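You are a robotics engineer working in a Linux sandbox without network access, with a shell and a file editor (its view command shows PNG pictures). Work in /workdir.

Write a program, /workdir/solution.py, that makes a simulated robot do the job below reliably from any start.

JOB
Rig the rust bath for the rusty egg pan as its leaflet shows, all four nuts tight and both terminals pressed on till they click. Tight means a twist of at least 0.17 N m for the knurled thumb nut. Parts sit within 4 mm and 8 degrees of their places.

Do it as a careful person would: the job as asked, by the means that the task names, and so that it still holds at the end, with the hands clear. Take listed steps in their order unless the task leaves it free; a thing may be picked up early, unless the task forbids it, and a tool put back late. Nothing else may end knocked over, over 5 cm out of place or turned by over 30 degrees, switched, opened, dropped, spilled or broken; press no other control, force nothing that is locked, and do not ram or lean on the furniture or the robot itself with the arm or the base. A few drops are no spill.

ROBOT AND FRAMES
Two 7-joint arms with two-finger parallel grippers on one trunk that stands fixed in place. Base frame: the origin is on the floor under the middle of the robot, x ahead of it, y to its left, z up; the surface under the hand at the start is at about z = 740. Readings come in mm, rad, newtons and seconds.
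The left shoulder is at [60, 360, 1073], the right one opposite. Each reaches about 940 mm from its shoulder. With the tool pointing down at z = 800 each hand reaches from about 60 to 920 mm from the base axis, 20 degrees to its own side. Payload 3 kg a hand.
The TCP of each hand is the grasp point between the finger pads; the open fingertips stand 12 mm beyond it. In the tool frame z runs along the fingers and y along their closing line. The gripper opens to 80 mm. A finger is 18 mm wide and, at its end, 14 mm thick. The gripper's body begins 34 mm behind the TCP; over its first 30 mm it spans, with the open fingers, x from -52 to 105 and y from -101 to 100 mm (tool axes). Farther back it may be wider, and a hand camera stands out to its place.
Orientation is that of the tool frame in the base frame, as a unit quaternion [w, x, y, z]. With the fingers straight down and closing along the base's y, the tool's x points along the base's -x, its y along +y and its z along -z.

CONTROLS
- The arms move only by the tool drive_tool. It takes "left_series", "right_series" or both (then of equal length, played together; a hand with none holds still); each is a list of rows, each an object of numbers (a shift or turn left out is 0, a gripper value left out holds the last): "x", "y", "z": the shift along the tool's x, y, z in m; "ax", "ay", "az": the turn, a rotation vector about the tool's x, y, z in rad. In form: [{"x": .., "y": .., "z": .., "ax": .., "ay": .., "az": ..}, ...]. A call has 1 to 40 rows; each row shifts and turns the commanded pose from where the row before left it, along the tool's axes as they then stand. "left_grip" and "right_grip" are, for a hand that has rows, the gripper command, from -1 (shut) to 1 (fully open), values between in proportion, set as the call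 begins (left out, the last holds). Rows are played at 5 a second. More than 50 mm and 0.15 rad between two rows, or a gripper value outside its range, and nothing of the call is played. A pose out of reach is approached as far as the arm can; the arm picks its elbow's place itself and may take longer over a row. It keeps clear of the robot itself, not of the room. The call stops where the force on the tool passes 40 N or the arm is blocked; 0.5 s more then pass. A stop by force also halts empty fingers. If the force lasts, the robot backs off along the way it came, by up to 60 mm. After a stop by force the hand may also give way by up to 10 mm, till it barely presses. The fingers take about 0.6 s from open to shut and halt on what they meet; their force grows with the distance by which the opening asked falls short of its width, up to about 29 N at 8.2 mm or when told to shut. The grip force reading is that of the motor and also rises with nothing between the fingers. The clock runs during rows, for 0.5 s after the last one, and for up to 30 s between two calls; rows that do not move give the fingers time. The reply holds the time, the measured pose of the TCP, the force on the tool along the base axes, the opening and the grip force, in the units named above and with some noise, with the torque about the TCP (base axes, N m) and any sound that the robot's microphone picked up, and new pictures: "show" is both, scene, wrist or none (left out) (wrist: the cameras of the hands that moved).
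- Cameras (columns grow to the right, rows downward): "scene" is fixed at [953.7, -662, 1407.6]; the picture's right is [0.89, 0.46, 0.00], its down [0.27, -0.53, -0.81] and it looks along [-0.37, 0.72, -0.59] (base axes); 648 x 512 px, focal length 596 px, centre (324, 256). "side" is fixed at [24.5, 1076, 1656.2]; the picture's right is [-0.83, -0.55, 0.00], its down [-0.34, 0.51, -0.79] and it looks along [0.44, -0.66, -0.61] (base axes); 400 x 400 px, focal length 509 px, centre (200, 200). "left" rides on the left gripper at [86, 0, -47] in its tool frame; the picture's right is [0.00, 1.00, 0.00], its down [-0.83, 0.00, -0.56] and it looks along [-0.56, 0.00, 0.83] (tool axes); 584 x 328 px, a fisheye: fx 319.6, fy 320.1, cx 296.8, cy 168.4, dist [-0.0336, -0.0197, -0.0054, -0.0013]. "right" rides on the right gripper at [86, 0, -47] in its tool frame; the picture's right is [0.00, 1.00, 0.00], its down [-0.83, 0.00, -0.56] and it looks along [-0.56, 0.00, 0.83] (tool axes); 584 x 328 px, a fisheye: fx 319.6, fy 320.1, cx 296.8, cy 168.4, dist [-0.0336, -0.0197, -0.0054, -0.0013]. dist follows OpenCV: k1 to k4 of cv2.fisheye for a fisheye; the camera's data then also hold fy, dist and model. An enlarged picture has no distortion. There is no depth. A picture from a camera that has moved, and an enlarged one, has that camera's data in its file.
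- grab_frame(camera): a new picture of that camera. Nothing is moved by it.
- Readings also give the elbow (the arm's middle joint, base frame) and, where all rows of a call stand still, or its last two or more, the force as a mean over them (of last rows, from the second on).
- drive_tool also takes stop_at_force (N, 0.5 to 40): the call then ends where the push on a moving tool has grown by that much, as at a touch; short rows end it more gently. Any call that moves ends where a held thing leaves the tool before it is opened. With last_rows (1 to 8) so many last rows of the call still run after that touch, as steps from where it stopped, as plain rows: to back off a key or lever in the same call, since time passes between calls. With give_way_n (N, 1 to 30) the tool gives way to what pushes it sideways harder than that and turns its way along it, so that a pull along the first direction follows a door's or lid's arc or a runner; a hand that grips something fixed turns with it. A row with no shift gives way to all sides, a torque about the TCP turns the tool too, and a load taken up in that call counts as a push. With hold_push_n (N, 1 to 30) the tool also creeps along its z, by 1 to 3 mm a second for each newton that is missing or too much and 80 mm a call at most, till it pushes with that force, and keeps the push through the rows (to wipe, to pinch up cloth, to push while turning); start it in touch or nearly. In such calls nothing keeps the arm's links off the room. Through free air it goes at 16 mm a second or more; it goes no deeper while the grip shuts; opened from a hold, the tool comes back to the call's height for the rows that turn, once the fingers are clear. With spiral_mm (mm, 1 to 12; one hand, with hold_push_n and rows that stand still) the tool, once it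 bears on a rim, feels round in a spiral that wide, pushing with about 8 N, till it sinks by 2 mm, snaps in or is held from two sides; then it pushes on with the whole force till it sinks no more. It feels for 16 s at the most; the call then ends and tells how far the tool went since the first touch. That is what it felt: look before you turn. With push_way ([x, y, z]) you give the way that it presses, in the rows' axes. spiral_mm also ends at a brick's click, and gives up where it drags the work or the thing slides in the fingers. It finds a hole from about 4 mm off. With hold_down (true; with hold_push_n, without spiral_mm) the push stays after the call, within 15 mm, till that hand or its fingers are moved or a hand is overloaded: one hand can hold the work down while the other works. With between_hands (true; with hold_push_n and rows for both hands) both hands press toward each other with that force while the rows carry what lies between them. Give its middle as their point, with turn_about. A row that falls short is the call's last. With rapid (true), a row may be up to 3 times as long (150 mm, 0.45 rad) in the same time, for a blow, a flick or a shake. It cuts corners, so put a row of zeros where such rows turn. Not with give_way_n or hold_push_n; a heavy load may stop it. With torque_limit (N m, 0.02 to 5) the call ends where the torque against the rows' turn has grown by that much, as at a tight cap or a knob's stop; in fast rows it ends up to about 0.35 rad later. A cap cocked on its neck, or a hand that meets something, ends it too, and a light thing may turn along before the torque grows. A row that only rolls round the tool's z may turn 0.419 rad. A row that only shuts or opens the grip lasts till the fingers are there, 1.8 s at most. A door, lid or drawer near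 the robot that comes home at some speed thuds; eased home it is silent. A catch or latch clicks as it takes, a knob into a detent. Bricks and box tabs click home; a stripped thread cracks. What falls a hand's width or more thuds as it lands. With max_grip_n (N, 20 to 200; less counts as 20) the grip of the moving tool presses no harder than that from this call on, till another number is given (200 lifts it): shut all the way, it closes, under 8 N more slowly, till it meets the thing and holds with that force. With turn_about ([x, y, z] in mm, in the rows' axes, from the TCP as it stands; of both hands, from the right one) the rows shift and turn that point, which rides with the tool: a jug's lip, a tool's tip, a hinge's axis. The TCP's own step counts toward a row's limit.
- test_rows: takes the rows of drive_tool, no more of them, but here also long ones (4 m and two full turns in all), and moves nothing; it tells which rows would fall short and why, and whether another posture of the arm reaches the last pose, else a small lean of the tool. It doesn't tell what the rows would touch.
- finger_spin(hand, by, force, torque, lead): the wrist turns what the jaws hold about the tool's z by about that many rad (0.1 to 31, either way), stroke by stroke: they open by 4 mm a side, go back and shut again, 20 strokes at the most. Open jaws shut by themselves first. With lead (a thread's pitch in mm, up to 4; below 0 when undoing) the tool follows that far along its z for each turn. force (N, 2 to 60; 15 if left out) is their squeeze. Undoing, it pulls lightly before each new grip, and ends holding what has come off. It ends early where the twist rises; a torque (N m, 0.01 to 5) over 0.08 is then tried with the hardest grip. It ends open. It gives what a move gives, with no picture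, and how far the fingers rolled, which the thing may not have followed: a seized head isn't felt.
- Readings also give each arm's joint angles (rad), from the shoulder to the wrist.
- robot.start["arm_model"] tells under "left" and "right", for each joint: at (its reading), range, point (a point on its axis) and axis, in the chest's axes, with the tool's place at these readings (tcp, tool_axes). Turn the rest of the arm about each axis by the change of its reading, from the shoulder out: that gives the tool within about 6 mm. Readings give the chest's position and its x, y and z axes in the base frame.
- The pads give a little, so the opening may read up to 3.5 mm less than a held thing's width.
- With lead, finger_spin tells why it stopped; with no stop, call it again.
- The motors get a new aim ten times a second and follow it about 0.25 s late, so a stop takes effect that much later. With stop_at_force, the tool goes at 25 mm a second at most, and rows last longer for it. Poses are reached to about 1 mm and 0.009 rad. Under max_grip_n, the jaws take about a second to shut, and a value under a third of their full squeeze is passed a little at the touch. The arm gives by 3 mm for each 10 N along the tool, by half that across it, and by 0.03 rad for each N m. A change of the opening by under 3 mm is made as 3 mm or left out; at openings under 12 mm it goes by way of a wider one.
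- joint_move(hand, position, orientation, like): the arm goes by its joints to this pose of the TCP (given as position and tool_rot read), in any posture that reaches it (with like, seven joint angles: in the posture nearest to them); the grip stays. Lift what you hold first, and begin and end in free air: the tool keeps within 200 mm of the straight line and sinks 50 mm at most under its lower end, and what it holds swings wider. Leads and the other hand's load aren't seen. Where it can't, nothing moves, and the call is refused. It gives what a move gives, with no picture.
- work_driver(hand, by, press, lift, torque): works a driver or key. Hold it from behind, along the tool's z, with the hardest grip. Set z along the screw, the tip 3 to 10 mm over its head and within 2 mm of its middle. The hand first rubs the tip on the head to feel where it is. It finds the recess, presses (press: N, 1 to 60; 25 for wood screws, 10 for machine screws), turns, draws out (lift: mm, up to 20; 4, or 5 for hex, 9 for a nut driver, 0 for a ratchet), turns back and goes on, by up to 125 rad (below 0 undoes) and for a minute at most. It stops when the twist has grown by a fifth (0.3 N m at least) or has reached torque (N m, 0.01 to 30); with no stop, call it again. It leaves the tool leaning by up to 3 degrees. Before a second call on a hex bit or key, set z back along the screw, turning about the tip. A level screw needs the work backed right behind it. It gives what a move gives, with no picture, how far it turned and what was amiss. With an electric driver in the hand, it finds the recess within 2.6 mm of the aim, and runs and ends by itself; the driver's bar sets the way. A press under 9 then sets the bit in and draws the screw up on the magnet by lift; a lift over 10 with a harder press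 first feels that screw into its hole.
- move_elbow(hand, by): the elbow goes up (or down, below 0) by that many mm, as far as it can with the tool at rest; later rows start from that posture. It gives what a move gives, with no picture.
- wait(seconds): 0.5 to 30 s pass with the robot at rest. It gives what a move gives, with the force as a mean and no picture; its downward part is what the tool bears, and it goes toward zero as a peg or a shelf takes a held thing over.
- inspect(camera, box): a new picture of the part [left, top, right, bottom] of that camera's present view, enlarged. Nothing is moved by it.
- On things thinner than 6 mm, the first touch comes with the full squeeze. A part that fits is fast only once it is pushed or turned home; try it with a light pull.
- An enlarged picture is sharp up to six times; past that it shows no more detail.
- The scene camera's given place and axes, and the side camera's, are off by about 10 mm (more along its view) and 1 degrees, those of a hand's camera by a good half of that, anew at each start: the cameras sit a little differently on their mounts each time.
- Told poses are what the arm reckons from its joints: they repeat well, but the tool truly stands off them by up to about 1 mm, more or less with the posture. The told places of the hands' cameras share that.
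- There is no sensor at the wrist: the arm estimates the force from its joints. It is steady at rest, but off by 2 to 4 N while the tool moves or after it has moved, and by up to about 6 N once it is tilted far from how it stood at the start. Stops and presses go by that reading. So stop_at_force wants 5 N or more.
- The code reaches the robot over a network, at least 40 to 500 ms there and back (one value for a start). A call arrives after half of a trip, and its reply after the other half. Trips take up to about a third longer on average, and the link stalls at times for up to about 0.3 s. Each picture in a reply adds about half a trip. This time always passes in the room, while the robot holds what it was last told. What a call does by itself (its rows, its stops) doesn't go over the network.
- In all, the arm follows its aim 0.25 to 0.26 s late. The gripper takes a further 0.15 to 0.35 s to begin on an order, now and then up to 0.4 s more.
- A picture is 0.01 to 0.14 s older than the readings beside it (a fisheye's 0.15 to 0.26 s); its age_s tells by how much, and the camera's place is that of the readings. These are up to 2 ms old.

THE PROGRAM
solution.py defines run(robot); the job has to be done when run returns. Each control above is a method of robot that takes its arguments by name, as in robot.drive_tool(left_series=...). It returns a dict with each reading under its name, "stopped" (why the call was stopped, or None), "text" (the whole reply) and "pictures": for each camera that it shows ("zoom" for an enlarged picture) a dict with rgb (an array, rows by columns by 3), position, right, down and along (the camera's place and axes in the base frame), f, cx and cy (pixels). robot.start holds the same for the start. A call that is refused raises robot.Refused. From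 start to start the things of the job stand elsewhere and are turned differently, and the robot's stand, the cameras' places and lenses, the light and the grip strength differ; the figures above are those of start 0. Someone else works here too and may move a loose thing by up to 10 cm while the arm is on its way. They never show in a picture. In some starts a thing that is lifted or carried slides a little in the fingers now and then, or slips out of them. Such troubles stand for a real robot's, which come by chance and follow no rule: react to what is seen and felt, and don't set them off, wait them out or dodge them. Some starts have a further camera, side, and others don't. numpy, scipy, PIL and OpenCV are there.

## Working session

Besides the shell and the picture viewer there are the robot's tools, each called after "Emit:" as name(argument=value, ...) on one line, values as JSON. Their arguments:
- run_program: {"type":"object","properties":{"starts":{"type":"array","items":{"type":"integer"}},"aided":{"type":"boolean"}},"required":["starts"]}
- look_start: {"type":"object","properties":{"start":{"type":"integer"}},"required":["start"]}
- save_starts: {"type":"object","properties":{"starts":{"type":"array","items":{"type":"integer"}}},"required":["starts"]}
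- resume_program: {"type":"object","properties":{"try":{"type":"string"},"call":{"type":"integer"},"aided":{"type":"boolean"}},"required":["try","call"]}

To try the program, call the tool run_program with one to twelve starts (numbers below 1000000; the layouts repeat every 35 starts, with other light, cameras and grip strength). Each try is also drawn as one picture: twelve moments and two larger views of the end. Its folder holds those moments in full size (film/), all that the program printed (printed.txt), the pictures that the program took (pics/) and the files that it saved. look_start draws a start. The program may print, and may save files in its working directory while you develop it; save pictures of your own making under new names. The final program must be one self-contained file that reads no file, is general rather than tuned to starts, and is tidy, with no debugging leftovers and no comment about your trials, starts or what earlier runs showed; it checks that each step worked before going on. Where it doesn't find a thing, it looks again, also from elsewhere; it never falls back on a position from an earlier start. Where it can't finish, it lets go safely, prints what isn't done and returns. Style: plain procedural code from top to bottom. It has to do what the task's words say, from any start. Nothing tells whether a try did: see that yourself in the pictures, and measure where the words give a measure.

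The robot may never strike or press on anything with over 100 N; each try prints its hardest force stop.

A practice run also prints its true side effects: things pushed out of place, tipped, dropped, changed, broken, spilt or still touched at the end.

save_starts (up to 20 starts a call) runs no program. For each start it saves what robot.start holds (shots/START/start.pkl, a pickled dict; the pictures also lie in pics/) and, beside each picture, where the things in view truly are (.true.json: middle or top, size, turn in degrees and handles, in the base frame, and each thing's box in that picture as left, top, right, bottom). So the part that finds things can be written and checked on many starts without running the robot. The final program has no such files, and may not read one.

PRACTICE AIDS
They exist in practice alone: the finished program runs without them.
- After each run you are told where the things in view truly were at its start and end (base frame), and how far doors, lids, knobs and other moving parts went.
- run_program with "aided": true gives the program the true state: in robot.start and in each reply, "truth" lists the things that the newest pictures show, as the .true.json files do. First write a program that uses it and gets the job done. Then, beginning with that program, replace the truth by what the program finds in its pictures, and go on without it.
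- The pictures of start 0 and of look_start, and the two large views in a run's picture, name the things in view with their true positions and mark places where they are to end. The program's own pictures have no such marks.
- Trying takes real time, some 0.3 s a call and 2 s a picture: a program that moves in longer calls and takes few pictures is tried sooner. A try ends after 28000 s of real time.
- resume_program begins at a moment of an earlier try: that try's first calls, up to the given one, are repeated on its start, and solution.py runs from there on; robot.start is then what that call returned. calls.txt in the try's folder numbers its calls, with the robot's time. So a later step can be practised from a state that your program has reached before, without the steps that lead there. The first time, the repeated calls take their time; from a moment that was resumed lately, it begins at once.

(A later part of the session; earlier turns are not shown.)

```bash
cd /workdir && cat src/45_* src/50_*
```

```text
# ---------------------------------------------------------------- finding parts in pictures

def ramp(values, low, high):
    return np.clip((values - low) / (high - low), 0, 1)


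def colour_of(view, colour):
    """How much each pixel has that colour, judged against the colour of the board."""
    red, green, blue = np.moveaxis(2 * np.log(view['smooth']) - view['tint'], 2, 0)
    glare = ramp(view['smooth'][..., :2].min(2), 0.88, 0.93) * ramp(green - red, 0.12, 0.18)
    grey = ramp(blue - red, 0.2, 0.4)
    if colour == 'brass':
        return np.maximum(ramp(green - blue, 0.2, 0.5) * ramp(red - green, 0.5, 0.3), glare)
    if colour == 'red':
        return ramp(red - green, 0.3, 0.55) * ramp(2 * green - red - blue, -0.35, -0.6)
    if colour == 'rust':
        return ramp(red - green, 0.2, 0.35)
    if colour == 'yellow':
        return ramp(green - blue, 0.25, 0.5) * ramp(green, -2.4, -1.9)
    if colour == 'dark':
        return ramp(green, -0.9, -1.3)
    return grey * (ramp(green, -0.25, -0.5) if colour == 'black' else ramp(green, -2, -0.5))


def loose_parts():
    return [name for name, part in PARTS.items() if part['small'] and not part['done'] and not part['hand']]


def open_ground(view, name):
    """Which pixels show the table or the board, but for this part and the small ones."""
    size = view['rgb'].shape[0]
    pixels = np.stack(np.meshgrid(*[np.arange(1.5, size, 4)] * 2), -1)
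    points = on_level(view, pixels, -2).reshape(-1, 3)
    free = ~hidden(points, view['pose'][:3, 3], among(view, name, *loose_parts())['blockers'], 2) & (points[:, 0] > TABLE_EDGE)
    return cv2.resize(free.reshape(pixels.shape[:2]).astype(np.float32), (size, size))


def heart_of(name):
    """The middle of the part's thickest piece, in its own frame."""
    return max(PARTS[name]['shape']['solids'], key=lambda solid: solid[1].prod())[0][:3, 3]


def fit_part(name, views, guess, spread, reaches=(4, 3, 2, 1, 1), pivot=None):
    return fit_pose([among(view, name) for view in views], PARTS[name]['shape'], guess, spread, reaches, pivot)


def cue_for(view, name):
    """Where the view may show the part: by its colour, and in doubt before other things."""
    cue = colour_of(view, PARTS[name]['colour'])
    if PARTS[name]['colour'] == 'black':
        cue = np.maximum(cue, 0.75 * colour_of(view, 'dark'))
    return np.minimum(cue, 0.6 + 0.4 * open_ground(view, name))


def overlap(name, views, cues, pose):
    """How well the part's silhouette and its colour cover each other in the views."""
    outlines = [skin([solid], solid[1].max() / 4) for solid in moved(PARTS[name]['shape'], pose)['solids']]
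    shares = []
    for view, cue in zip(views, cues):
        mask = np.zeros(cue.shape, np.uint8)
        for points in outlines:
            cv2.fillConvexPoly(mask, cv2.convexHull(np.rint(project(view, points)).astype(np.int32)), 1)
        halo = int(12 * view['f'] / norm(pose[:3, 3] - view['pose'][:3, 3]))
        near = cv2.dilate(mask, np.ones((halo, halo), np.uint8)) - mask
        shares.append(cue[mask > 0].sum() / (mask.sum() + cue[near > 0].sum() + 1))
    return np.mean(shares)


def resting_poses(name, place, ground):
    """The part on each of its sides and turned every way, with its heart over the place."""
    sides = [spin('x', angle) for angle in np.linspace(0, 180, 9)] + [spin('y', 90)] * (PARTS[name]['turns'] < 4)
    groups = []
    for side, level in itertools.product(sides, {0, round(place[2] - over(place, ground))}):
        side = side @ frame(-heart_of(name))
        lift = level - apply(side, skin(PARTS[name]['shape']['solids'], 4))[:, 2].min()
        groups += np.split(np.array([shift(*place[:2], lift) @ spin('z', yaw) @ side for yaw in range(0, 360, 3)]), 6)
    return np.array(groups)


def likely_poses(name, views, cues, place):
    """Distinct poses about the place in which the part rests on something and lies within its colour, the likeliest first."""
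    random = np.random.default_rng(0)
    solids = [(at, np.maximum(half - 0.7, 0.3), is_round) for at, half, is_round in PARTS[name]['shape']['solids']]
    points = random.permutation(skin(solids, 4))[:130]
    ground = height_map(name, *loose_parts())

    def best_of(groups):
        placed = placed_at(groups.reshape(-1, 4, 4), points)
        gap = over(placed, ground)
        filled = np.mean([sample(cue, project(view, placed)).mean(1) for view, cue in zip(views, cues)], axis=0)
        scores = filled - 0.02 * np.clip(gap.min(1) - 2, 0, 10) - 0.5 * ramp(-gap, 0, 4).mean(1)
        return groups[np.arange(len(groups)), scores.reshape(len(groups), -1).argmax(1)]

    poses = best_of(resting_poses(name, place, ground))
    for size in np.geomspace(6, 0.5, 10):
        steps = np.array([frame(step[:3], (0, 0, 0.05 * step[3])) for step in random.normal(size=(20, 4)) * np.linspace(0, size, 20)[:, None]])
        pivots = np.array([frame(apply(pose, heart_of(name))) for pose in poses])
        poses = best_of(pivots[:, None] @ steps @ (inv(pivots) @ poses)[:, None])
    distinct = []
    for pose in sorted(poses, key=lambda pose: -overlap(name, views, cues, pose) - 0.05 * lies_flat(pose)):
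        if all(pose[:3, 2] @ other[:3, 2] < 0.95 for other in distinct):
            distinct.append(pose)
    return distinct


def lies_flat(pose):
    return not 0.07 < abs(pose[2, 2]) < 0.99


def dot_agreement(name, views, pose):
    """A cap has a brass dot on its top and none below: above zero where the views bear this pose out."""
    total, spots = 0.0, np.array(list(itertools.product(np.linspace(-2.5, 2.5, 15), repeat=2)))
    for view, (z, sign) in itertools.product(views if 'cap' in name else [], ((22.5, 1), (0, -1))):
        middle, eye = apply(pose, [[0, 0, z]]), view['pose'][:3, 3]
        if sign * unit(eye - middle[0]) @ pose[:3, 2] > 0.15 and not hidden(middle, eye, among(view, name)['blockers'])[0]:
            yellow = sample(colour_of(view, 'yellow'), project(view, middle + spots @ view['pose'][:3, :2].T)[None])[0]
            total += sign * (np.sort(yellow)[-8:].mean() - 0.5)
    return total


def refined(name, views, pose):
    """The part's pose by its edges, and the quality of the fit. A part that seems to lie nearly flat does lie flat."""
    pivot = frame(apply(pose, heart_of(name)))
    pose, quality = fit_part(name, views, pose, (2, 2, 1.5, 0.08, 0.08, 0.08), (4, 3, 2, 1.5, 1, 1), pivot)
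    if not lies_flat(pose):
        return pose, quality
    axis, pivot = pose[:3, 2], frame(apply(pose, heart_of(name)))
    flat = unit(axis * ([0, 0, 1] if abs(axis[2]) > 0.5 else [1, 1, 0]))
    return fit_part(name, views, pivot @ frame(turn=swing(axis, flat)) @ inv(pivot) @ pose, (1, 1, 1, 0, 0, 0.04), (1.5, 1), pivot)


def unrest(name, pose):
    """By how many mm, beyond doubt, the part would hover or be sunk into what it lies on."""
    points = apply(pose, skin([solid for solid in PARTS[name]['shape']['solids'] if solid[1].min() > 1.9], 3))
    gaps = over(points, height_map(name, *loose_parts()))
    return max(0, gaps.min() - 2, -np.median(gaps[points[:, 2] < points[:, 2].min() + 1]) - 2)


def upended(name, pose):
    return pose @ frame(heart_of(name)) @ spin('y', 180) @ frame(-heart_of(name))


def search_pose(name, views, place):
    """The part's likeliest pose about the place, how well it covers its colour and how well its edges fit."""
    cues = [cue_for(view, name) for view in views]
    seeds = likely_poses(name, views, cues, place)
    seeds = [seed for seed in seeds if lies_flat(seed)][:7] + [seed for seed in seeds if not lies_flat(seed)][:5]

    def judged(seed):
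        pose, quality = refined(name, views, seed)
        cover = overlap(name, views, cues, pose)
        return cover + 1.5 * quality + 0.3 * dot_agreement(name, views, pose) - 0.15 * min(unrest(name, pose), 3), pose, cover, quality

    fits = sorted(map(judged, seeds), key=lambda fit: -fit[0])
    fits += [judged(upended(name, fit[1])) for fit in fits[:2] if 'cap' in name or 'nut' in name]
    best = max(fits, key=lambda fit: fit[0])
    fits = [best] + [judged(frame(nudge) @ best[1]) for nudge in 2.5 * turned(np.eye(4), 5)[:, :3, 0]]
    return max(fits, key=lambda fit: fit[0])[1:]


def blobs(view, name):
    """The places on the open ground that have the part's colour."""
    scale = view['f'] / view['pose'][2, 3]
    cue = cv2.GaussianBlur(colour_of(view, PARTS[name]['colour']) * open_ground(view, name), (0, 0), 5 * scale)
    found = []
    while cue.max() > 0.35 and len(found) < 8:
        pixel = cv2.minMaxLoc(cue)[3]
        cv2.circle(cue, pixel, int(22 * scale), 0, -1)
        found.append(on_level(view, pixel, 8))
    return found
# ---------------------------------------------------------------- choosing grips and places

GAPS = (9.0, 6.0)           # by how much the fingers open wider than the part: with room, and in a tight place
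WORST_PICKS = (4.0, 12.0)   # how awkward it may be to take it
LET_GO_GAP = 6.0
CLOSING = {'x': [spin('z', 90)], 'y': [np.eye(4)], 'z': [spin('x', 90), spin('x', -90)]}
RANDOM = np.random.default_rng(0)


def room_in(heights):
    """The height map widened by each of the margins that a hand wants."""
    return {margin: swollen(heights, margin) for margin in (2, 4, 5, 7, 8, 11)}


def easiest_postures(hand, poses):
    """For each tool pose: the forearm's frame in the arm's easiest posture with the elbow up, and the strain of that posture."""
    least, most = LINK['robot'].start['arm_model'][hand]['range'][6]
    wrists = poses[:, None] @ np.array([frame((0, 0, -207), (0, 0, np.pi - roll)) @ shift(-88) for roll in np.linspace(least + 0.2, most - 0.2, 32)])
    way = wrists[..., :3, 3] - apply(inv(BASE[hand]), (60, SIDE[hand] * 360, 1073))
    reach, outward = norm(way, axis=-1), unit(way * [1, 1, 0])
    # Shoulder, elbow and wrist form a triangle; the forearm's axis is cranked against its side.
    dip = np.arccos(np.minimum((reach ** 2 + 392.8 ** 2 - 326.6 ** 2) / (2 * 392.8 * reach), 1)) + 0.212 - np.arcsin(way[..., 2] / reach)
    along = np.cos(dip)[..., None] * outward - np.sin(dip)[..., None] * [0, 0, 1]
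    x, askew, z = np.einsum('pkij,pki->jpk', wrists[..., :3, :3], along)
    bend = np.arctan2(x, z)
    twist = np.arccos(np.clip((np.cross(outward, [0, 0, 1]) * wrists[..., :3, 1]).sum(-1), -1, 1))
    strain = (askew / 0.25) ** 2 + (twist / 1.7) ** 4 + twist * ramp(bend, 0.3, -0.1) + 3 * ramp(bend, -0.1, -0.4)
    strain[(strain > 4.5) | (bend < -0.4) | (reach < 230) | (reach > 710)] = np.inf
    best = np.arange(len(poses)), strain.argmin(1)
    forearms = wrists[best]
    forearms[:, :3, :3] = forearms[:, :3, :3] @ Rotation.from_rotvec(bend[best][:, None] * [0, 1, 0]).as_matrix()
    return forearms, strain[best]


def awkwardness(hand, poses, openings, room):
    """For each tool pose: how it strains the arm and how near the hand comes to things; infinite where it can't be."""
    lean, roll = np.degrees(np.arccos(np.clip(-poses[:, 2, 2], -1, 1))), np.abs(poses[:, 2, 1])
    yaw = np.arctan2(-poses[:, 0, 1], poses[:, 1, 1]) + SIDE[hand] * math.radians(60)
    costs = (lean / 45) ** 2 + 4 * roll - 0.3 * np.cos(yaw) + RANDOM.uniform(0.3, 0.4, len(poses))
    for failed in AWKWARD[hand]:
        costs += 3 * ((norm((poses - failed)[:, :3, 3], axis=1) < 25) & ((poses * failed)[:, :3, :3].sum((1, 2)) > 2.9))
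    costs[(lean > 92) | (roll > 0.25)] = np.inf
    fingers = [solid for size in openings for solid in both_fingers(FINGER, size)['solids']]
    bodies = (skin(fingers, 6), 0), (skin(PALM['solids'], 13), 3), (skin(FOREARM['solids'], 30), 3)
    possible = np.flatnonzero(np.isfinite(costs))
    for some in (possible[first:first + 500] for first in range(0, len(possible), 500)):
        forearms, strain = easiest_postures(hand, poses[some])
        costs[some] += strain
        for frames, (points, extra) in zip((poses[some], poses[some], forearms), bodies if room else ()):
            left = np.isfinite(costs[some])
            placed = placed_at(frames[left], points)
            for margin, above, fine in ((2, 1, np.inf), (4, 1.8, 1.5), (8, 2.4, 0.6)):
                costs[some[left]] += np.where(over(placed, room[margin + extra]).min(1) < above + extra, fine, 0)
    return costs


def first_reachable(hand, poses, costs, missed):
    """The index of the cheapest pose that the hand can get to, or None. Poses out of reach are noted in `missed`."""
    for index in np.argsort(costs)[:np.isfinite(costs).sum()]:
        pose = poses[index]
        if all(norm(turn_of(inv(other) @ pose)) > 0.3 or norm((other - pose)[:3, 3]) > 25 for other in missed):
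            park(OTHER[hand])
            if reachable(hand, pose):
                return index
            missed.append(pose)
    return None


def holds_of(name, tight):
    """The ways to pinch the part, each with its width and a cost for being off the middle of the part or the pads.

    For a tight place they are many more, scattered over the faces that can be pinched.
    """
    part = PARTS[name]
    body, found = skin(part['shape']['solids'], 3), []
    for height, axis, size, along, across in part['pinches']:
        choices = [(closing, 0, 0, angle, back, side) for closing, angle, back, side in
                   itertools.product(CLOSING[axis], range(0, 360, 10), (0, 4, 7.5, 10), (0, -4, 4))]
        for k in range(2500 * tight):
            spot = np.clip(RANDOM.uniform(-1.4, 1.4, 4), -1, 1) * [across, along, 5, 5]
            choices.append((CLOSING[axis][k % len(CLOSING[axis])], *spot[:2], RANDOM.uniform(0, 360), 5 + spot[2], spot[3]))
        for closing, x, z, angle, back, side in choices:
            hold = shift(z=height) @ closing @ frame((x, 0, z), (0, math.radians(angle), 0)) @ shift(side, 0, -back)
            aside, between, ahead = np.abs(apply(inv(hold), body) + [0, 0, 200]).T
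            if ahead.min() > 167 and not ((between > size / 2 + 0.6) & (aside < 10.5) & (ahead < 213)).any():
                found.append((hold, size, (back / 8) ** 2 + (side / 4) ** 2 + (x / (across + 1)) ** 2 + (z / (along + 1)) ** 2))
    return found


def costs_of(hand, poses, holds, room, gap):
    """The tool poses for each hold on each of the part's poses, and their awkwardness."""
    tools = poses[None] @ np.array([hold for hold, _, _ in holds])[:, None]
    sizes, costs = np.array([size for _, size, _ in holds]), np.zeros(tools.shape[:2])
    for size in set(sizes):
        costs[sizes == size] = awkwardness(hand, tools[sizes == size].reshape(-1, 4, 4), (size, size + gap), room).reshape(-1, len(poses))
    return tools, costs


def rests_on(name, sides, spots, room):
    """Poses of the part on the spots, and how awkward it is to take it from there so that it can be set upright."""
    part = PARTS[name]
    body, poses = skin(part['shape']['solids'], 4), []
    for side, spot in itertools.product(sides, spots):
        side = side @ frame(-heart_of(name))
        if norm(apply(part['pose'], heart_of(name)) - spot) > 40:
            poses += list(turned(frame(spot) @ shift(z=-apply(side, body)[:, 2].min()), 18, side))
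    poses = np.array([pose for pose in poses if over(apply(pose, body), room[7]).min() > -0.5])
    if not len(poses):
        return poses, np.zeros(0)
    holds = [hold for hold in holds_of(name, False) if hold[0][2, 2] < -0.4]
    costs = costs_of('right', poses, holds, room, GAPS[0])[1].min(0)
    best = np.argsort(costs)[:min(60, np.isfinite(costs).sum())]
    return poses[best], costs[best]


def places_for(name, tight, room):
    """Where the part may go next, from the seat to a mere roomy spot: the holds that will do, its poses there and their costs."""
    part = PARTS[name]
    yield [(part['hold'], part['width'], 0)], turned(on_tank(part['seat']), part['turns']), 0, True
    holds = holds_of(name, tight)
    if apart(part['shape'], part['pose'], part['stand']) > 40 or tilt_of(part['pose']) > 10:
        yield holds, turned(part['stand'], 36 if part['small'] else part['turns']), 0, False
    lying = [spin(axis, 90 * sign) for axis in ('y' if part['turns'] > 4 else 'yx') for sign in SIGNS]
    if 'nut' in name or 'cap' in name:
        rests = ([np.eye(4)], ROOMY_SPOTS), (lying, ROOMY_SPOTS), (lying, [part['stand'][:3, 3]])
    else:
        rests = [(lying, ROOMY_SPOTS)] if part['small'] or 'anode' in name else []
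    for sides, spots in rests:
        yield holds, *rests_on(name, sides, spots, room), False


def hands_for(name):
    return PARTS[name]['taker'], OTHER[PARTS[name]['taker']]


def plan(name, tight):
    """How the part is to be taken, if it can be: the hold, its width, the opening, where it goes and whether that is its seat."""
    part = PARTS[name]
    room = room_in(height_map(name))
    twins, gap = turned(part['pose'], part['turns']), GAPS[tight]
    known, missed = {}, {'left': [], 'right': []}
    for (holds, targets, onward, is_seat), hand in ((place, hand) for place in places_for(name, tight, room) for hand in hands_for(name)):
        if (hand, is_seat) not in known:
            known[hand, is_seat] = costs_of(hand, twins, holds, room, gap)
        picks, pick_costs = known[hand, is_seat]
        pick_costs = np.where(pick_costs < WORST_PICKS[tight], pick_costs, np.inf)
        usable = np.flatnonzero(np.isfinite(pick_costs.min(1)))
        if not len(usable) or not len(targets):
            continue
        puts, put_costs = costs_of(hand, targets, [holds[k] for k in usable], None if is_seat else room, LET_GO_GAP - 1)
        put_costs += onward
        totals = pick_costs.min(1)[usable] + put_costs.min(1) + [holds[k][2] for k in usable]
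        for row in np.argsort(totals)[:np.isfinite(totals).sum()]:
            twin = first_reachable(hand, picks[usable[row]], pick_costs[usable[row]], missed[hand])
            target = None if twin is None else first_reachable(hand, puts[row], put_costs[row], missed[hand])
            if target is not None:
                part.update(pose=twins[twin], taker=hand)
                hold, size, _ = holds[usable[row]]
                return hold, size, size + gap, targets[target], is_seat
    return None


def plan_drag(name):
    """A tool pose with the shut fingertips on the part's top, and a shift that takes the part to where it can be pinched."""
    part = PARTS[name]
    hand, pose, room = part['taker'], part['pose'], room_in(height_map(name))
    heart, body = apply(pose, heart_of(name)), apply(pose, skin(part['shape']['solids'], 3))
    touches = list(itertools.product(range(0, 360, 10), (0, 10, -10, 20, -20, 30, -30, -45), (0, 5, -5), (0, 7, -7)))
    poses = np.array([shift(*heart[:2], body[:, 2].max()) @ spin('z', yaw) @ downward((x, y, 0), 0, pitch) @ shift(-8 * np.sign(pitch), 0, -12)
                      for yaw, pitch, x, y in touches])
    extras = np.array([abs(pitch) / 20 + abs(x) / 4 + abs(y) / 14 for _, pitch, x, y in touches])
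    costs = awkwardness(hand, poses, [2], room) + extras
    keep = np.argsort(costs)[:min(150, np.isfinite(costs).sum())]
    poses, extras = poses[keep], extras[keep]
    rolls = part['turns'] > 4 and tilt_of(pose) > 20
    ways = [sign * unit(pose[:3, 2] * [1, 1, 0]) for sign in SIGNS] if rolls else turned(np.eye(4), 12)[:, :3, 0]
    holds = [hold for hold in holds_of(name, False) if hold[2] in ((7.5 / 8) ** 2, (10 / 8) ** 2)]
    ground, options = height_map(name), []
    for way in (length * direction for direction in ways for length in (15, 28, 42, 60)):
        stages = np.linspace(0.25, 1, 4)[:, None] * way
        underfoot = over(heart + 1.2 * stages, ground) - over(heart, ground)
        if over(body + stages[:, None], room[2]).min() < -3 or underfoot.max() > 3:
            continue
        costs = np.max([awkwardness(hand, frame(share * way) @ poses, [2], room) for share in (0, 0.5, 1)], axis=0) + extras
        after = costs_of(hand, frame(way) @ turned(pose, part['turns']), holds, room, GAPS[0])[1].min() if np.isfinite(costs).any() else np.inf
        options += [(cost + after + norm(way) / 30, start, way) for cost, start in zip(costs, poses)]
    best = first_reachable(hand, [start for _, start, _ in options], np.array([cost for cost, _, _ in options]), [])
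    if best is None:
        raise Trouble(f'the {hand} hand cannot get at the {name}')
    return options[best][1:]
```

```bash
cd /workdir && cat src/55_* src/60_*
```

```text
# ---------------------------------------------------------------- looking for the parts

def middle_and_size(name, pose):
    points = apply(pose, PARTS[name]['shape']['edges'][:, 0])
    return (points.min(0) + points.max(0)) / 2, norm(np.ptp(points, axis=0))


def look_at(hand, name, pose):
    middle, size = middle_and_size(name, pose)
    return look(hand, middle, size + 50)


def close_ups(hand, name, pose):
    """Two pictures from different sides of the place where the part is thought to be."""
    place = apply(pose, heart_of(name))
    size = 2 * norm(PARTS[name]['shape']['edges'][:, 0] - heart_of(name), axis=1).max() + 40
    poses = np.array([viewpoint(place, max(190, size) + more, yaw, pitch)
                      for more in (0, 50, 110, 180) for yaw in range(0, 360, 20) for pitch in (0, -16)])
    eyes = (poses @ TOLD_CAMERA)[:, :3, 3]
    ways = unit(eyes - place)
    marks = place + [[x, y, 4] for x in (-9, 0, 9) for y in (-9, 0, 9)]
    others = solids_of(other for other in PARTS if other != name and other not in loose_parts())
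    covered = hidden(np.tile(marks, (len(poses), 1)), np.repeat(eyes, len(marks), axis=0), others, 3).reshape(len(poses), -1).mean(1)
    costs = awkwardness(hand, poses, [80], room_in(swollen(height_map(name), 10) + 15)) + norm(eyes - place, axis=1) / 60 + 8 * covered
    views, missed = [], []
    for _ in range(2):
        best = first_reachable(hand, poses, costs, missed)
        if best is None:
            raise Trouble(f'the {hand} hand cannot get a view of the {name}')
        travel(hand, poses[best], opening=80)
        views.append(look(hand, place, size))
        costs = costs + 12 * np.abs(ways @ ways[best] - 0.65)
    return views


def survey(yaws):
    """Pictures of all the board from above."""
    views = []
    for hand in ('left', 'right'):
        for x, y in ((-90, 140), (160, 140), (160, 290), (-90, 290)):
            poses = np.array([viewpoint((x, SIDE[hand] * y, 0), 380, -SIDE[hand] * yaw, pitch) for pitch in (-32, -18, 0) for yaw in yaws])
            best = first_reachable(hand, poses, np.arange(len(poses)), [])
            if best is not None:
                travel(hand, poses[best], opening=80)
                views.append(look(hand))
    return views


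def sightings(name, views):
    """Rough poses of what looks like the part in the views, the likeliest first."""
    scored = []
    for view in views:
        for place in blobs(view, name):
            cues = [cue_for(view, name)]
            pose = likely_poses(name, [view], cues, place)[0]
            cover, whole = overlap(name, [view], cues, pose), in_picture(view, project(view, place), 25)
            if cover > (0.15 if whole else 0.3):
                scored.append(((cover + 2 * refined(name, [view], pose)[1]) * (1 if whole else 0.5), pose))
    found = []
    for _, pose in sorted(scored, key=lambda entry: -entry[0]):
        if all(norm(apply(pose, heart_of(name)) - apply(other, heart_of(name))) > 19 for other in found):
            found.append(pose)
    return found


def guesses_for(name):
    """Where to look for the part: where it was last, then wherever a survey shows its like. Notes the other loose parts too."""
    if PARTS[name]['pose'] is not None:
        yield PARTS[name]['pose']
    for yaws in ((90, 140, 30), (20, 160, 90)):
        views, seen = survey(yaws), {}
        for other in [name] + [loose for loose in loose_parts() if loose != name]:
            kind = other.rstrip(' 1234')
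            if kind not in seen:
                seen[kind] = sightings(other, views)
                if other == name:
                    guesses = seen[kind][:5]
            PARTS[other]['pose'] = seen[kind].pop(0) if seen[kind] else None
        yield from guesses
    yield PARTS[name]['stand']


def examine(name, guess):
    """Looks closely at a small or strayed part. Gives its pose, or None where it isn't there."""
    part = PARTS[name]
    place = apply(guess, heart_of(name))
    part['taker'] = 'left' if apply(BASE['right'], place)[1] > 150 else 'right'
    views = close_ups(part['taker'], name, guess)
    if tilt_of(guess) < 10 and min(norm(guess[:3, 3] - home[:3, 3]) for home in (part['stand'], on_tank(part['seat']))) < 10:
        pose, quality = refined(name, views, guess)
        if quality > 0.45 and tilt_of(pose) < 10 and dot_agreement(name, views, pose) >= 0 and not unrest(name, pose):
            return pose
    pose, cover, quality = search_pose(name, views, place)
    if norm(apply(pose, heart_of(name)) - place) > 14 and cover > 0.3:
        pose, cover, quality = search_pose(name, close_ups(part['taker'], name, pose), apply(pose, heart_of(name)))
    return pose if cover > 0.3 and quality > 0.4 else None


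def locate(name):
    part = PARTS[name]
    for guess in guesses_for(name):
        pose = examine(name, guess)
        if pose is not None:
            break
    else:
        part['pose'] = None
        raise Trouble(f'the {name} was not found')
    either_way_up = name.startswith(('short link', 'long link'))
    part['pose'] = upended(name, pose) if either_way_up and tilt_of(pose) > 90 else pose
    for other in loose_parts():
        if other != name and PARTS[other]['pose'] is not None and norm(
                apply(PARTS[other]['pose'], heart_of(other)) - apply(pose, heart_of(name))) < 13:
            PARTS[other]['pose'] = None


def measure_post():
    pose, quality = fit_part('post', close_ups('right', 'post', POST_TOP), POST_TOP, (2, 2, 1, 0, 0, 0))
    if quality > 0.35:
        PARTS['post']['pose'] = pose
        for name in loose_parts():
            PARTS[name]['stand'] = pose @ inv(POST_TOP) @ PARTS[name]['stand']
# ---------------------------------------------------------------- taking parts and setting them down

def lower(hand, *goals, force):
    """Goes down through the goals till something is felt, in short rows at the end."""
    if move(hand, *goals[:-1], shift(z=6) @ goals[-1], step=5, stop_at_force=force):
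        move(hand, goals[-1], step=2, stop_at_force=force)


def grasp(name, hold, size, opening):
    part = PARTS[name]
    hand = part['taker']
    travel(hand, part['pose'] @ hold, opening, above=35)
    pivot = frame(apply(part['pose'], heart_of(name))) if part['small'] else part['pose']
    pose, quality = fit_part(name, [look(hand)], part['pose'], (1.5, 1.5, 0.2, *np.divide(part['sway'], 3), 0.015), pivot=pivot)
    if 0 < quality < 0.25:
        raise Trouble(f'the {name} is no longer where it was')
    goal = pose @ hold
    must_move(hand, shift(z=25) @ goal, goal, step=8, stop_at_force=10)
    set_opening(hand, 0)
    if abs(width(hand) - size) > 2.5:
        set_opening(hand, opening)
        raise Trouble(f'the {name} is not between the fingers')
    miss = (inv(tool(hand)) @ goal)[:3, 3] * [1, 0, 1]
    part.update(hand=hand, size=size, grip=frame(miss) @ inv(hold), pose=pose)


def fit_held(name, views, now, wary):
    """Measures how the part sits in the tool at `now`; if wary, also where it has slid or swung between the pads."""
    part = PARTS[name]
    spread = (1.5, 0.3, 1, 0.004, 0.03, 0.004) if part['small'] else (3, 0.4, 3, 0.004, 0.05, 0.004)
    pose, quality = fit_part(name, views, now @ part['grip'], spread, pivot=now)
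    down = unit(-now[2, :3] * [1, 0, 1])
    slips = [frame(length * down) for length in (4, 8, 13, 19, 26)]
    slips += [shift(4 * x, 0, 4 * z) for x, z in ((1, 0), (-1, 0), (0, 1), (0, -1))] + [spin('y', angle) for angle in (-12, -6, 6, 12)]
    if wary and quality < 0.75:
        best = max((fit_part(name, views, now @ slip @ part['grip'], spread, pivot=now) for slip in slips), key=lambda fit: fit[1])
        if best[1] > max(quality + 0.1, 0.45):
            pose, quality = best
    if quality > 0.25:
        part['grip'] = inv(now) @ pose


def regauge(name):
    """Measures the grip with the hand's own camera."""
    hand = PARTS[name]['hand']
    fit_held(name, [look(hand)], tool(hand), True)


def lift(name):
    """Lifts the part. Where it slides far in the fingers, it is set back."""
    part = PARTS[name]
    hand, pose, taken = part['hand'], part['pose'], part['grip']
    start = aimed(hand)
    must_move(hand, frame(45 * (pose[:3, 2] if tilt_of(pose) < 10 else np.array([0, 0, 1]))) @ start, step=15)
    regauge(name)
    if abs(width(hand) - part['size']) > 2.5 or norm((part['grip'] - taken)[:3, 3]) > 12:
        lower(hand, shift(z=-3) @ start, force=7)
        let_go(name)
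        raise Trouble(f'the {name} slid in the fingers')
    if not part['small']:
        # One camera sees too little of a large part to measure a small slide.
        part['grip'] = taken


def drag(name):
    """Draws a part that the fingers can't get round into the open, with the shut fingertips on its top."""
    hand = PARTS[name]['taker']
    start, way = plan_drag(name)
    travel(hand, start, opening=0, above=15)
    if move(hand, shift(z=-6) @ start, step=3, stop_at_force=5):
        raise Trouble(f'the {name} is no longer where it was')
    pressed = shift(z=-2) @ tool(hand)
    move(hand, pressed, frame(way) @ pressed, step=4)
    must_move(hand, shift(z=40) @ aimed(hand), step=15)
    PARTS[name]['pose'] = frame(way) @ PARTS[name]['pose']


def let_go(name):
    part = PARTS[name]
    hand, pose = part['hand'], pose_of(name)
    clear = shift(z=60) @ aimed(hand)
    set_opening(hand, max(part['size'], width(hand)) + LET_GO_GAP)
    part.update(hand=None, pose=pose)
    # After a press the commanded pose lies deep, and the first move falls short.
    if not move(hand, clear, step=15):
        must_move(hand, clear, step=15)


def put_down(name, target):
    """Sets the held part down at the pose, feeling about where it should sink into something and does not."""
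    part = PARTS[name]
    hand = part['hand']
    points = apply(target, skin(part['shape']['solids'], 4))
    above = 8 - min(0, over(points, height_map()).min())
    travel(hand, target @ inv(part['grip']), above=above)
    regauge(name)
    goal = target @ inv(part['grip'])
    across = np.append(unit(goal[:2, 1]), 0)
    for along, aside in ((0, 0), (3, 0), (-3, 0), (0, 3), (0, -3), (6, 0), (-6, 0), (3, 3), (-3, 3), (3, -3), (-3, -3)):
        off = frame(along * np.cross(across, (0, 0, 1)) + aside * across)
        must_move(hand, shift(z=above) @ off @ goal, step=10)
        lower(hand, shift(z=-1.5) @ off @ goal, force=7)
        if goal[2, 3] + 4 < tool(hand)[2, 3] < goal[2, 3] + above - 20:
            lower(hand, off @ goal, force=16)
        if tool(hand)[2, 3] < goal[2, 3] + max(9, above / 4):
            return let_go(name)
        must_move(hand, at_height(aimed(hand), goal[2, 3] + above), step=10)
    raise Trouble(f'the {name} does not go down where it is to stand')


def lay_aside(name):
    """Sets the held part down on a free spot, as it is held."""
    hand = PARTS[name]['hand']
    points = apply(pose_of(name), skin(PARTS[name]['shape']['solids'], 4))
    foot = np.append(points[:, :2].mean(0), points[:, 2].min())
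    others = [apply(PARTS[other]['pose'], heart_of(other)) for other in loose_parts() if PARTS[other]['pose'] is not None]
    spot = max((spot for spot in ROOMY_SPOTS if spot[2] == 0), key=lambda spot: min([norm(other - spot) for other in others] + [60]))
    goal = frame(spot - foot) @ tool(hand)
    travel(hand, goal, above=40)
    lower(hand, shift(z=-6) @ goal, force=7)
    let_go(name)


# ---------------------------------------------------------------- seating parts on the tank

def registered(view):
    """The view with the arm's error taken out, by where it shows the tank."""
    tank, _ = fit_part('tank', [view], PARTS['tank']['pose'], (0.8, 0.8, 0.8, 0, 0, 0.003), (2.5, 1.5, 1, 1), on_tank(shift(z=RIM)))
    error = on_tank(inv(tank))
    return dict(view, pose=error @ view['pose'], error=error)


def watch_tank(hand):
    """Puts the idle hand where its camera sees the work on the tank."""
    for yaw in (65, 80, 95):
        goal = on_tank(viewpoint((0, 0, 185), 400, -SIDE[hand] * yaw, 25))
        if norm(aimed(hand)[:3, 3] - goal[:3, 3]) < 5:
            return
        if reachable(hand, goal):
            return travel(hand, goal, opening=80)
    raise Trouble(f'the {hand} hand cannot get a view of the tank')


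def work_views(name, hand):
    """The working hand's picture and, for a large part, the idle hand's."""
    views = [look(hand)] + ([] if PARTS[name]['small'] else [look_at(OTHER[hand], name, pose_of(name))])
    return [registered(view) for view in views]


def gauge(name, wary):
    """Measures the grip over the tank. Gives the views and the arm's error against the tank."""
    hand = PARTS[name]['hand']
    views = work_views(name, hand)
    fit_held(name, views, views[0]['error'] @ tool(hand), wary)
    return views, views[0]['error']


def refit(name, views):
    """Measures anew where a seated part stands in its play. Gives how it is off its seat."""
    part = PARTS[name]
    pose, quality = fit_part(name, views, part['pose'], (0.5, 0.5, 0.2, 0.006, 0.006, 0.01), (3, 2, 1, 1))
    if quality > 0.3:
        part['pose'] = pose
    return part['pose'] @ inv(on_tank(part['seat']))


def way_in(name, seat, views):
    """The poses that the part has to pass, from just over its seat down."""
    part = PARTS[name]
    if part['base']:
        seat = frame(apply(refit(part['base'], views), seat[:3, 3]) - seat[:3, 3]) @ seat
    hover = shift(z=part['entry']) @ seat
    if name != 'bridge':
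        return [hover, seat]
    handle = apply(PARTS['tank']['pose'], (0, 0, 188))
    hover = shift(*(apply(refit('pan', views), handle) - handle)[:2]) @ hover
    return [hover, shift(z=-25) @ hover, shift(z=25) @ seat, seat]


def line_up(name, seat):
    """Brings the held part over its seat. Gives the tool's goals from there down."""
    part = PARTS[name]
    hand = part['hand']
    for k in range(4):
        views, error = gauge(name, k == 0)
        poses = [inv(error) @ pose for pose in way_in(name, seat, views)]
        off = apart(part['shape'], pose_of(name), at_height(poses[0], pose_of(name)[2, 3]))
        must_move(hand, poses[0] @ inv(part['grip']), step=10)
        if off < 4:
            break
    steady = aimed(hand)
    steady[:3, 3] = -tool(hand)[:3, :3] @ part['grip'][:3, 3]
    return [frame(pose[:3, 3]) @ steady for pose in poses]


def lower_onto(name, target):
    """Lowers the held part into its seat, but for the way that it is screwed or pressed. Gives the seat as it now stands."""
    part = PARTS[name]
    hand, proud, seat = part['hand'], part['proud'], inv(PARTS['tank']['pose']) @ target
    for forces in ((8, 14), (14, 18, 18)):
        travel(hand, on_tank(seat) @ inv(part['grip']), above=part['entry'] + 16)
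        if not part['small']:
            watch_tank(OTHER[hand])
        for force in forces:
            goals = line_up(name, on_tank(seat))
            lower(hand, *goals[:-1], shift(z=proud - 2.5) @ goals[-1], force=force)
            _, error = gauge(name, False)
            if is_home(name, error @ pose_of(name), on_tank(seat), proud):
                return on_tank(seat)
            must_move(hand, at_height(aimed(hand), goals[0][2, 3]), step=10)
        follow_tank(hand)
    raise Trouble(f'the {name} does not go down onto its seat')


def screw_down(name):
    hand = PARTS[name]['hand']
    for _ in range(6):
        reply = call('finger_spin', hand=hand, by=31, force=15, torque=0.27, lead=1.0)
        AIM[hand] = told_pose(hand)
        if 'rose to the torque' in reply['text'] or 'shut on nothing' in reply['text']:
            break
    return 'rose to the torque' in reply['text']


def press_on(name):
    hand = PARTS[name]['hand']
    for force in (27, 30):
        call('drive_tool', **{hand + '_series': [{'z': 0.0}] * 15}, hold_push_n=force)
        AIM[hand] = told_pose(hand)
        if any('snap' in sound or 'click' in sound for sound in SOUNDS):
            return True
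    return False


def is_home(name, pose, seat, proud):
    """Whether the part stands in its seat, but for `proud` mm."""
    part = PARTS[name]
    turn_free = part['turns'] > 4
    off = norm((pose - seat)[:2, 3]) + tilt_of(pose) / 2 if turn_free else apart(part['shape'], pose, at_height(seat, pose[2, 3]))
    return off < 4 and -2.5 < pose[2, 3] - seat[2, 3] < proud + 2


def fasten(name, seat):
    """Makes the part fast on its seat, lets go of it and looks whether it sits there."""
    part = PARTS[name]
    hand = part['hand']
    fast = screw_down(name) if 'nut' in name else press_on(name) if 'cap' in name else True
    let_go(name)
    part['pose'] = seat
    pose, quality = fit_part(name, work_views(name, hand), seat, (1.5, 1.5, 1, 0.02, 0.02, 0.02))
    if not (fast and quality > 0.35 and is_home(name, pose, seat, 0)):
        raise Trouble(f'the {name} does not sit fast on its seat')
    part.update(pose=pose, done=True)
```

```bash
cd /workdir && cat src/70_* dev/hooks.py dev/tail.py tmp/pl3.py tmp/t_c8.py tmp/mc.py
```

```text
# ---------------------------------------------------------------- the job

def choose_hand(name):
    """Picks a hand that reaches both the rack and the seat of a large part."""
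    part = PARTS[name]
    for hand, make_way in zip(hands_for(name), (watch_tank, park)):
        make_way(OTHER[hand])
        pick, put = part['stand'] @ part['hold'], on_tank(part['seat']) @ part['hold']
        if reachable(hand, pick, shift(z=part['entry'] + 35) @ put, put):
            part['taker'] = hand
            return
    raise Trouble(f'neither hand can carry the {name} to its seat')


def check_rack(name):
    """Looks whether a large part stands in its rack, and notes how."""
    part = PARTS[name]
    choose_hand(name)
    middle, size = middle_and_size(name, part['stand'])
    approach(part['taker'], viewpoint(middle, max(1.15 * size, 230), 0, -10), opening=80)
    pose, quality = fit_part(name, [look_at(part['taker'], name, part['stand'])], part['stand'],
                             (3, 3, 0.4, *part['sway'], 0.04), (6, 4, 3, 2, 1, 1))
    if quality > 0.35:
        part['pose'] = pose
    return quality > 0.35


def advance(name):
    """Takes the part one step nearer to its seat: into the open, to a better stand or onto the seat itself."""
    part = PARTS[name]
    if not part['small'] and check_rack(name):
        way = part['hold'], part['width'], part['width'] + 20, on_tank(part['seat']), True
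    else:
        locate(name)
        way = plan(name, False) or plan(name, True)
    if way is None:
        return drag(name)
    hold, size, opening, target, is_seat = way
    grasp(name, hold, size, opening)
    if not is_seat:
        lift(name)
        return put_down(name, target)
    seats = turned(on_tank(part['seat']), part['turns'])
    seat = min(seats, key=lambda seat: apart(part['shape'], seat, part['pose']))
    if not is_home(name, part['pose'], seat, part['proud'] + 1):
        SOUNDS.clear()
        lift(name)
        seat = lower_onto(name, target)
    fasten(name, seat)


def recover(name):
    """Gets the hand clear after a step that failed. A part that is still held goes back to where it was taken from."""
    part = PARTS[name]
    hand = part['taker']
    if not part['hand'] or width(hand) < 0.5:
        part['hand'] = None
        set_opening(hand, max(width(hand), part.get('size', 0)) + LET_GO_GAP)
    move(hand, shift(z=40) @ tool(hand), step=15)
    if part['hand']:
        try:
            put_down(name, part['pose'])
        except Trouble:
            if part['hand']:
                lay_aside(name)


def install(name):
    troubles = []
    for _ in range(16):
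        try:
            advance(name)
        except Trouble as trouble:
            print(f'Trying again: {trouble}.')
            troubles.append(str(trouble))
            recover(name)
        if PARTS[name]['done']:
            return
        if any(troubles.count(trouble) > 3 for trouble in troubles):
            break
    raise Trouble(f'the {name} could not be fitted')


def check_rig():
    """Looks the finished rig over from two sides."""
    views = []
    for yaw in (40, 130):
        approach('right', on_tank(viewpoint((0, 0, 140), 330, yaw, -5)), opening=80)
        views.append(registered(look('right')))
    for name, part in PARTS.items():
        if part['small'] or 'link' in name:
            pose, quality = fit_part(name, views, part['pose'], (1.5, 1.5, 1, 0.02, 0.02, 0.02))
            part['done'] = quality > 0.2 and is_home(name, pose, part['pose'], 0)


def stand_clear():
    """Lets go of whatever is still held, on the first thing that bears it, and takes the hands away."""
    for name, part in PARTS.items():
        if part['hand']:
            lower(part['hand'], at_height(aimed(part['hand']), 0), force=7)
            let_go(name)
    for hand in BASE:
        park(hand)


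def run(robot):
    lay_out_kit()
    try:
        find_tank(robot)
        for name in [name for name, part in PARTS.items() if not part['done']]:
            if name == 'thermometer':
                measure_post()
            install(name)
        check_rig()
    except (Trouble, robot.Refused) as trouble:
        print(f'Stopping: {trouble}.')
    try:
        stand_clear()
    except (Trouble, robot.Refused) as trouble:
        print(f'The hands are not all clear: {trouble}.')
    undone = [name for name, part in PARTS.items() if not part['done']]
    print('Not done: ' + ', '.join(undone) if undone else 'The rust bath is rigged.')


# ================= DEV HOOKS =================
import pickle as _pk, base64 as _b64, traceback as _tb, time as _time
np.set_printoptions(suppress=True, linewidth=200, precision=2)
_LOG = []; _N = [0]; _K = [0]
_STD = ('time_s', 'left_', 'right_', 'chest ')
_F = open('log.txt', 'w')
def P(*a):
    print(f'[{_N[0]}]', *a, file=_F, flush=True)
def SAY(*a):
    P(*a); print(f'[{_N[0]}]', *a)
def ps(T):
    return f'{np.round(T[:3,3],1)} {np.round(np.degrees(turn_of(T)),1)}'
_call0 = call
def call(control, **a):
    _N[0] += 1
    r = _call0(control, **a)
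    rec = {k: v for k, v in r.items() if k not in ('pictures', 'text', 'truth')}
    rec['text'] = r.get('text')
    rec['pictures'] = {c: {k: v for k, v in p.items() if k != 'rgb'} for c, p in (r.get('pictures') or {}).items()}
    _LOG.append((_N[0], control, {k: v for k, v in a.items() if not k.endswith('series')}, rec))
    extra = [l for l in (r.get('text') or '').split('\n') if l and not l.startswith(_STD) and 'joints allow' not in l and not l.startswith(('stops so far','hardest press')) and control!='move_elbow']
    if control not in ('inspect', 'test_rows', 'grab_frame') and extra and DEV.get('verbose', 1):
        P('  >', control, ' | '.join(extra).replace("the force on the tool changed by as much as was asked; the commanded pose now lies on the row's line, as far along as the tool got", 'touch')[:400])
    return r
def overlay(views, shape, pose, guess=None, tag=''):
    ims = []
    for view in views:
        img = view['rgb'][:, :, ::-1].copy()
        for T, col in ((guess, (255, 0, 255)), (pose, (0, 255, 0))):
            if T is None: continue
            e = visible_edges(view, shape, T)
            for u, v in project(view, apply(T, e[:, 0])):
                cv2.circle(img, (int(round(u * 8)), int(round(v * 8))), 7, col, -1, cv2.LINE_AA, 3)
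        img = img[::-1, ::-1].copy()
        cv2.putText(img, f'{_N[0]} {tag}', (5, 20), 0, 0.6, (0, 255, 255), 2)
        ims.append(img)
    _K[0] += 1
    for i, img in enumerate(ims):
        cv2.imwrite(f'ov_{_N[0]:04d}_{_K[0]:03d}_{i}.jpg', img, [1, 88])
def checkpoint(name):
    state = dict(AIM=AIM, BASE=BASE, MOUNT=MOUNT, TINT=TINT, NOW={k: v for k, v in NOW.items() if k not in ('truth', 'arm_model')},
                 PARTS={n: {k: v for k, v in p.items() if k not in ('shape', 'kind')} for n, p in PARTS.items()}, N=_N[0],
                 lens={h: {k: v for k, v in l.items() if k not in ('rgb', 'smooth')} for h, l in LINK['lens'].items()})
    _pk.dump(state, open(f'state_{name}.pkl', 'wb'))
    P('=== checkpoint', name, 't', NOW.get('time_s'))
def restore(robot):
    state = _pk.loads(_b64.b64decode(DEV['state']))
    AIM.update(state['AIM']); BASE.update(state['BASE']); MOUNT.update(state['MOUNT']); NOW.update(state['NOW'])
    if 'lay_out_kit' in globals(): lay_out_kit()
    for n, p in state['PARTS'].items():
        if n in PARTS:
            PARTS[n].update({k: p[k] for k in ('pose', 'hand', 'grip', 'size', 'done', 'taker') if k in p})
            if 'seated' in p: PARTS[n]['done'] = p['seated']
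    for n in loose_parts(): PARTS[n]['stand'] = PARTS['post']['pose'] @ inv(POST_TOP) @ PARTS[n]['stand']
    TINT.update(state.get('TINT') or DEV['tint'])
    _N[0] = state['N']; LINK.update(robot=robot, lens=state['lens'])
    NOW.update({k: v for k, v in robot.start.items() if k != 'pictures'})
def truth_of(name):
    """nearest true thing of that kind: centre in the tank frame by the true origin"""
    return None
if 'fit_part' in globals():
    _fp0 = fit_part
    def fit_part(name, views, guess, spread, *a, **k):
        import sys as _s
        T, q = _fp0(name, views, guess, spread, *a, **k)
        who = _s._getframe(1).f_code.co_name
        piv = k.get('pivot'); piv = guess if piv is None else piv
        if who == '<genexpr>': return T, q
        if who == 'fit_held': who = _s._getframe(3).f_code.co_name
        if who == 'refined' and _s._getframe(2).f_code.co_name != 'examine' or name == 'tank': return T, q
        if not DEV.get('quiet'):
            P(f'{who}: {name} q={q:.2f} {ps(T)} d={ps(inv(piv) @ T @ inv(guess) @ piv)}', *[ps(v['error']) for v in views if 'error' in v])
        if q < DEV.get('ovq', 0): overlay([among(v, name) for v in views], PARTS[name]['shape'], T, guess, f'{name} {q:.2f}')
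        return T, q

_sp0 = search_pose
def search_pose(name, views, place):
    T, c, q = _sp0(name, views, place)
    P(f'search: {name} cover={c:.2f} q={q:.2f} heart={np.round(apply(T, heart_of(name)), 1)} axis={np.round(T[:3, 2], 2)} from={np.round(place)}')
    if DEV.get('ovs', 1): overlay([among(v, name) for v in views], PARTS[name]['shape'], T, None, f'{name} c{c:.2f} q{q:.2f}')
    _pk.dump(dict(name=name, place=place, result=T, poses={n: (p['pose'], p['done']) for n, p in PARTS.items()},
                  views=[dict({k: x for k, x in v.items() if k != 'smooth'}, rgb=cv2.imencode('.png', v['rgb'])[1]) for v in views]), open(f'search_{_N[0]:04d}.pkl', 'wb'))
    return T, c, q
_si0 = sightings
def sightings(name, views):
    r = _si0(name, views)
    P('sightings', name, *[np.round(apply(T, heart_of(name))) for T in r])
    return r
_plan0=plan
def fit_held(name,views,now,wary,_f=fit_held):
    g=PARTS[name]['grip']; _f(name,views,now,wary); d=PARTS[name]['grip']@inv(g)
    if norm(d[:3,3])>2.5 or norm(turn_of(d))>.05: P('SLID',name,ps(d)); overlay([among(v, name) for v in views], PARTS[name]['shape'], now@PARTS[name]['grip'], now@g, f'{name} slid')
def plan(name,gap):
    t=_time.process_time(); w=_plan0(name,gap); part=PARTS[name]
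    if not w: P('NO PLAN',name,gap)
    if w: P('PLAN',name,part['taker'],'size',w[1],'seat' if w[4] else np.round(w[3][:3,3]),'pick',ps(part['pose']@w[0]),'lean',round(180-tilt_of(part['pose']@w[0])),round(180-tilt_of(w[3]@w[0])),f'{_time.process_time()-t:.1f}s')
    return w
_pd0=plan_drag
def plan_drag(name):
    s,w=_pd0(name); P('DRAG',name,ps(s),'lean',round(180-tilt_of(s)),w); return s,w
_lg0=let_go
def let_go(name):
    h=PARTS[name]['hand']; P('let go',name,ps(pose_of(name)),'lean',round(180-tilt_of(tool(h))),'w',width(h),'F',NOW[h+'_ft_force']); _lg0(name)
_adv0=advance
def advance(name):
    P('--- advance',name,'t',NOW['time_s'])
    try: _adv0(name)
    except Trouble as e: P('TROUBLE',e); raise
_ft0=follow_tank
def follow_tank(hand):
    _ft0(hand); P('follow_tank',ps(PARTS['tank']['pose']))
_in0=install
def install(name):
    _in0(name); checkpoint(name.replace(' ',''))


_run0 = run
def run(robot):
    t0 = _time.process_time()
    try:
        _run0(robot)
    except Exception:
        P(_tb.format_exc()); print(_tb.format_exc()[-300:])
    finally:
        P('end; cpu', round(_time.process_time() - t0, 1), 't', NOW.get('time_s'))
        _pk.dump(_LOG, open('log.pkl', 'wb'))
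# planner harness from a search file: world(run, call)
exec(open('/workdir/tmp/lib.py').read())
def world(run,n):
    state(run,'bridge'); d,vs=load_search(rundir(run)+f'/search_{int(n):04d}.pkl'); PARTS[d['name']]['pose']=d['result']; PARTS[d['name']]['taker']='left' if apply(BASE['right'], d['place'])[1] > 150 else 'right'
    return d['name']
def reachable(hand,*goals): return True
def route(*a): return []
def park(h): pass
def topview(name,tools=(),size=0,r=150,sc=1.7,txt=''):
    c=apply(PARTS[name]['pose'],heart_of(name))[:2]; H=height_map(); o=np.rint(c-MAP_CORNER).astype(int)
    h=H[o[1]-r:o[1]+r,o[0]-r:o[0]+r]; img=cv2.applyColorMap(np.clip((h+14)*1.7,0,255).astype(np.uint8),cv2.COLORMAP_TURBO)
    img=cv2.resize(img,None,fx=sc,fy=sc,interpolation=cv2.INTER_NEAREST)
    for T in tools:
        for s in moved(joined(both_fingers(FINGER,size),PALM),T)['solids'][:12]:
            p=skin([s],5)[:,:2]; cv2.polylines(img,[cv2.convexHull(np.rint((p-MAP_CORNER-o+r)*sc).astype(np.int32))],True,(255,255,255),1)
    img=img[::-1].copy(); cv2.putText(img,txt,(5,20),0,0.5,(255,255,255),2); return img
exec(open('/workdir/tmp/pl3.py').read())
def chain(name,n=5):
    part=PARTS[name]
    for k in range(n):
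        t=time.time(); w=plan(name,False) or plan(name,True)
        if w is None:
            try: s,way=plan_drag(name); print('  drag',np.round(way),f'{time.time()-t:.0f}s'); part['pose']=frame(way)@part['pose']; continue
            except Trouble as e: print('  NONE',e); return
        print('  ',part['taker'],'size',w[1],'seat' if w[4] else (np.round(apply(w[3],heart_of(name))),np.round(w[3][:3,2],1)),'lean',round(180-tilt_of(part['pose']@w[0])),round(180-tilt_of(w[3]@w[0])),f'{time.time()-t:.0f}s',flush=True)
        if w[4]: return
        part['pose']=w[3]
def setup(name,T,org=(460,105)):
    state('025_start46','bridge'); lay_out_kit()
    for n,p in PARTS.items():
        if n==name: break
        if not p['done']: p.update(done=True,pose=p['seat'])
    for h in BASE: BASE[h]=shift(org[0],org[1],752)
    PARTS[name]['pose']=T; PARTS[name]['taker']='left' if org[1]+T[1,3]>150 else 'right'
def rest(name,side,x,y,z=0,yaw=20):
    T=spin('z',yaw)@side@frame(-heart_of(name)); return shift(x,y,z-apply(T,skin(PARTS[name]['shape']['solids'],3))[:,2].min())@T
if __name__=='__main__':
  lay_out_kit()
  for name,side,x,y,z,yaw in [('nut 1',spin('x',180),-40,-250,0,0),('nut 1',spin('x',180),200,-150,0,0),('red cap',spin('x',180),-40,-300,0,0),('black cap',spin('x',180),-40,-300,0,30),
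      ('short link 1',np.eye(4),-60,-260,0,20),('short link 1',np.eye(4),-88,280,14,8),('long link',np.eye(4),190,290,0,5),('bridge',np.eye(4),190,290,0,5),
      ('anode 1',spin('x',90),-40,-260,0,10),('anode 1',spin('x',90),90,-260,0,180),('anode 1',spin('x',90),-40,-260,0,170)]:
    T=rest(name,side,x,y,z,yaw); setup(name,T); print(name,x,y,z,yaw); chain(name)
# Monte-Carlo of the planner over the board: mc.py name count seed
exec(open('/workdir/tmp/pl3.py').read())
name=sys.argv[1]; rng=np.random.default_rng(int(sys.argv[3])); state('025_start46','bridge'); rows=[]
B0={h:BASE[h].copy() for h in BASE}
while len(rows)<int(sys.argv[2]):
    lay_out_kit()
    for n,p in PARTS.items():
        if n==name: break
        if not p['done']: p.update(done=True,pose=p['seat'])
    org=rng.uniform((360,5),(560,205))
    for h in BASE: BASE[h]=shift(org[0],org[1],752)
    part=PARTS[name]; side={'thermometer':spin('x',90),'black cap':spin('y',90)}.get(name,np.eye(4) if rng.random()<.7 else spin('x',90))
    body=skin(part['shape']['solids'],3); c=rng.uniform((-115,-415),(235,160))
    T=spin('z',rng.uniform(0,360))@side@frame(-heart_of(name)); T=shift(*c,-apply(T,body)[:,2].min())@T
    H=swollen(height_map(name),int(sys.argv[4]) if len(sys.argv)>4 else 8)
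    if over(apply(T,body)*[1,1,0],H).min()<-1 or abs(c[0])<85 and abs(c[1])<125: continue
    part['pose']=T; part['taker']='left' if org[1]+c[1]>150 else 'right'
    t=time.time(); r='easy' if plan(name,False) else 'tight' if plan(name,True) else None
    if r is None:
        try: plan_drag(name); r='drag'
        except Trouble: r='NONE'
    rows.append((r,c,T,org))
    if r in('drag','NONE'): print(r,np.round(c),np.round(T[:3,2],2),np.round(org),flush=True)
import collections; print(name,collections.Counter(r[0] for r in rows))
pickle.dump(rows,open(f'/workdir/tmp/mc_{name[:3]}.pkl','wb'))
```

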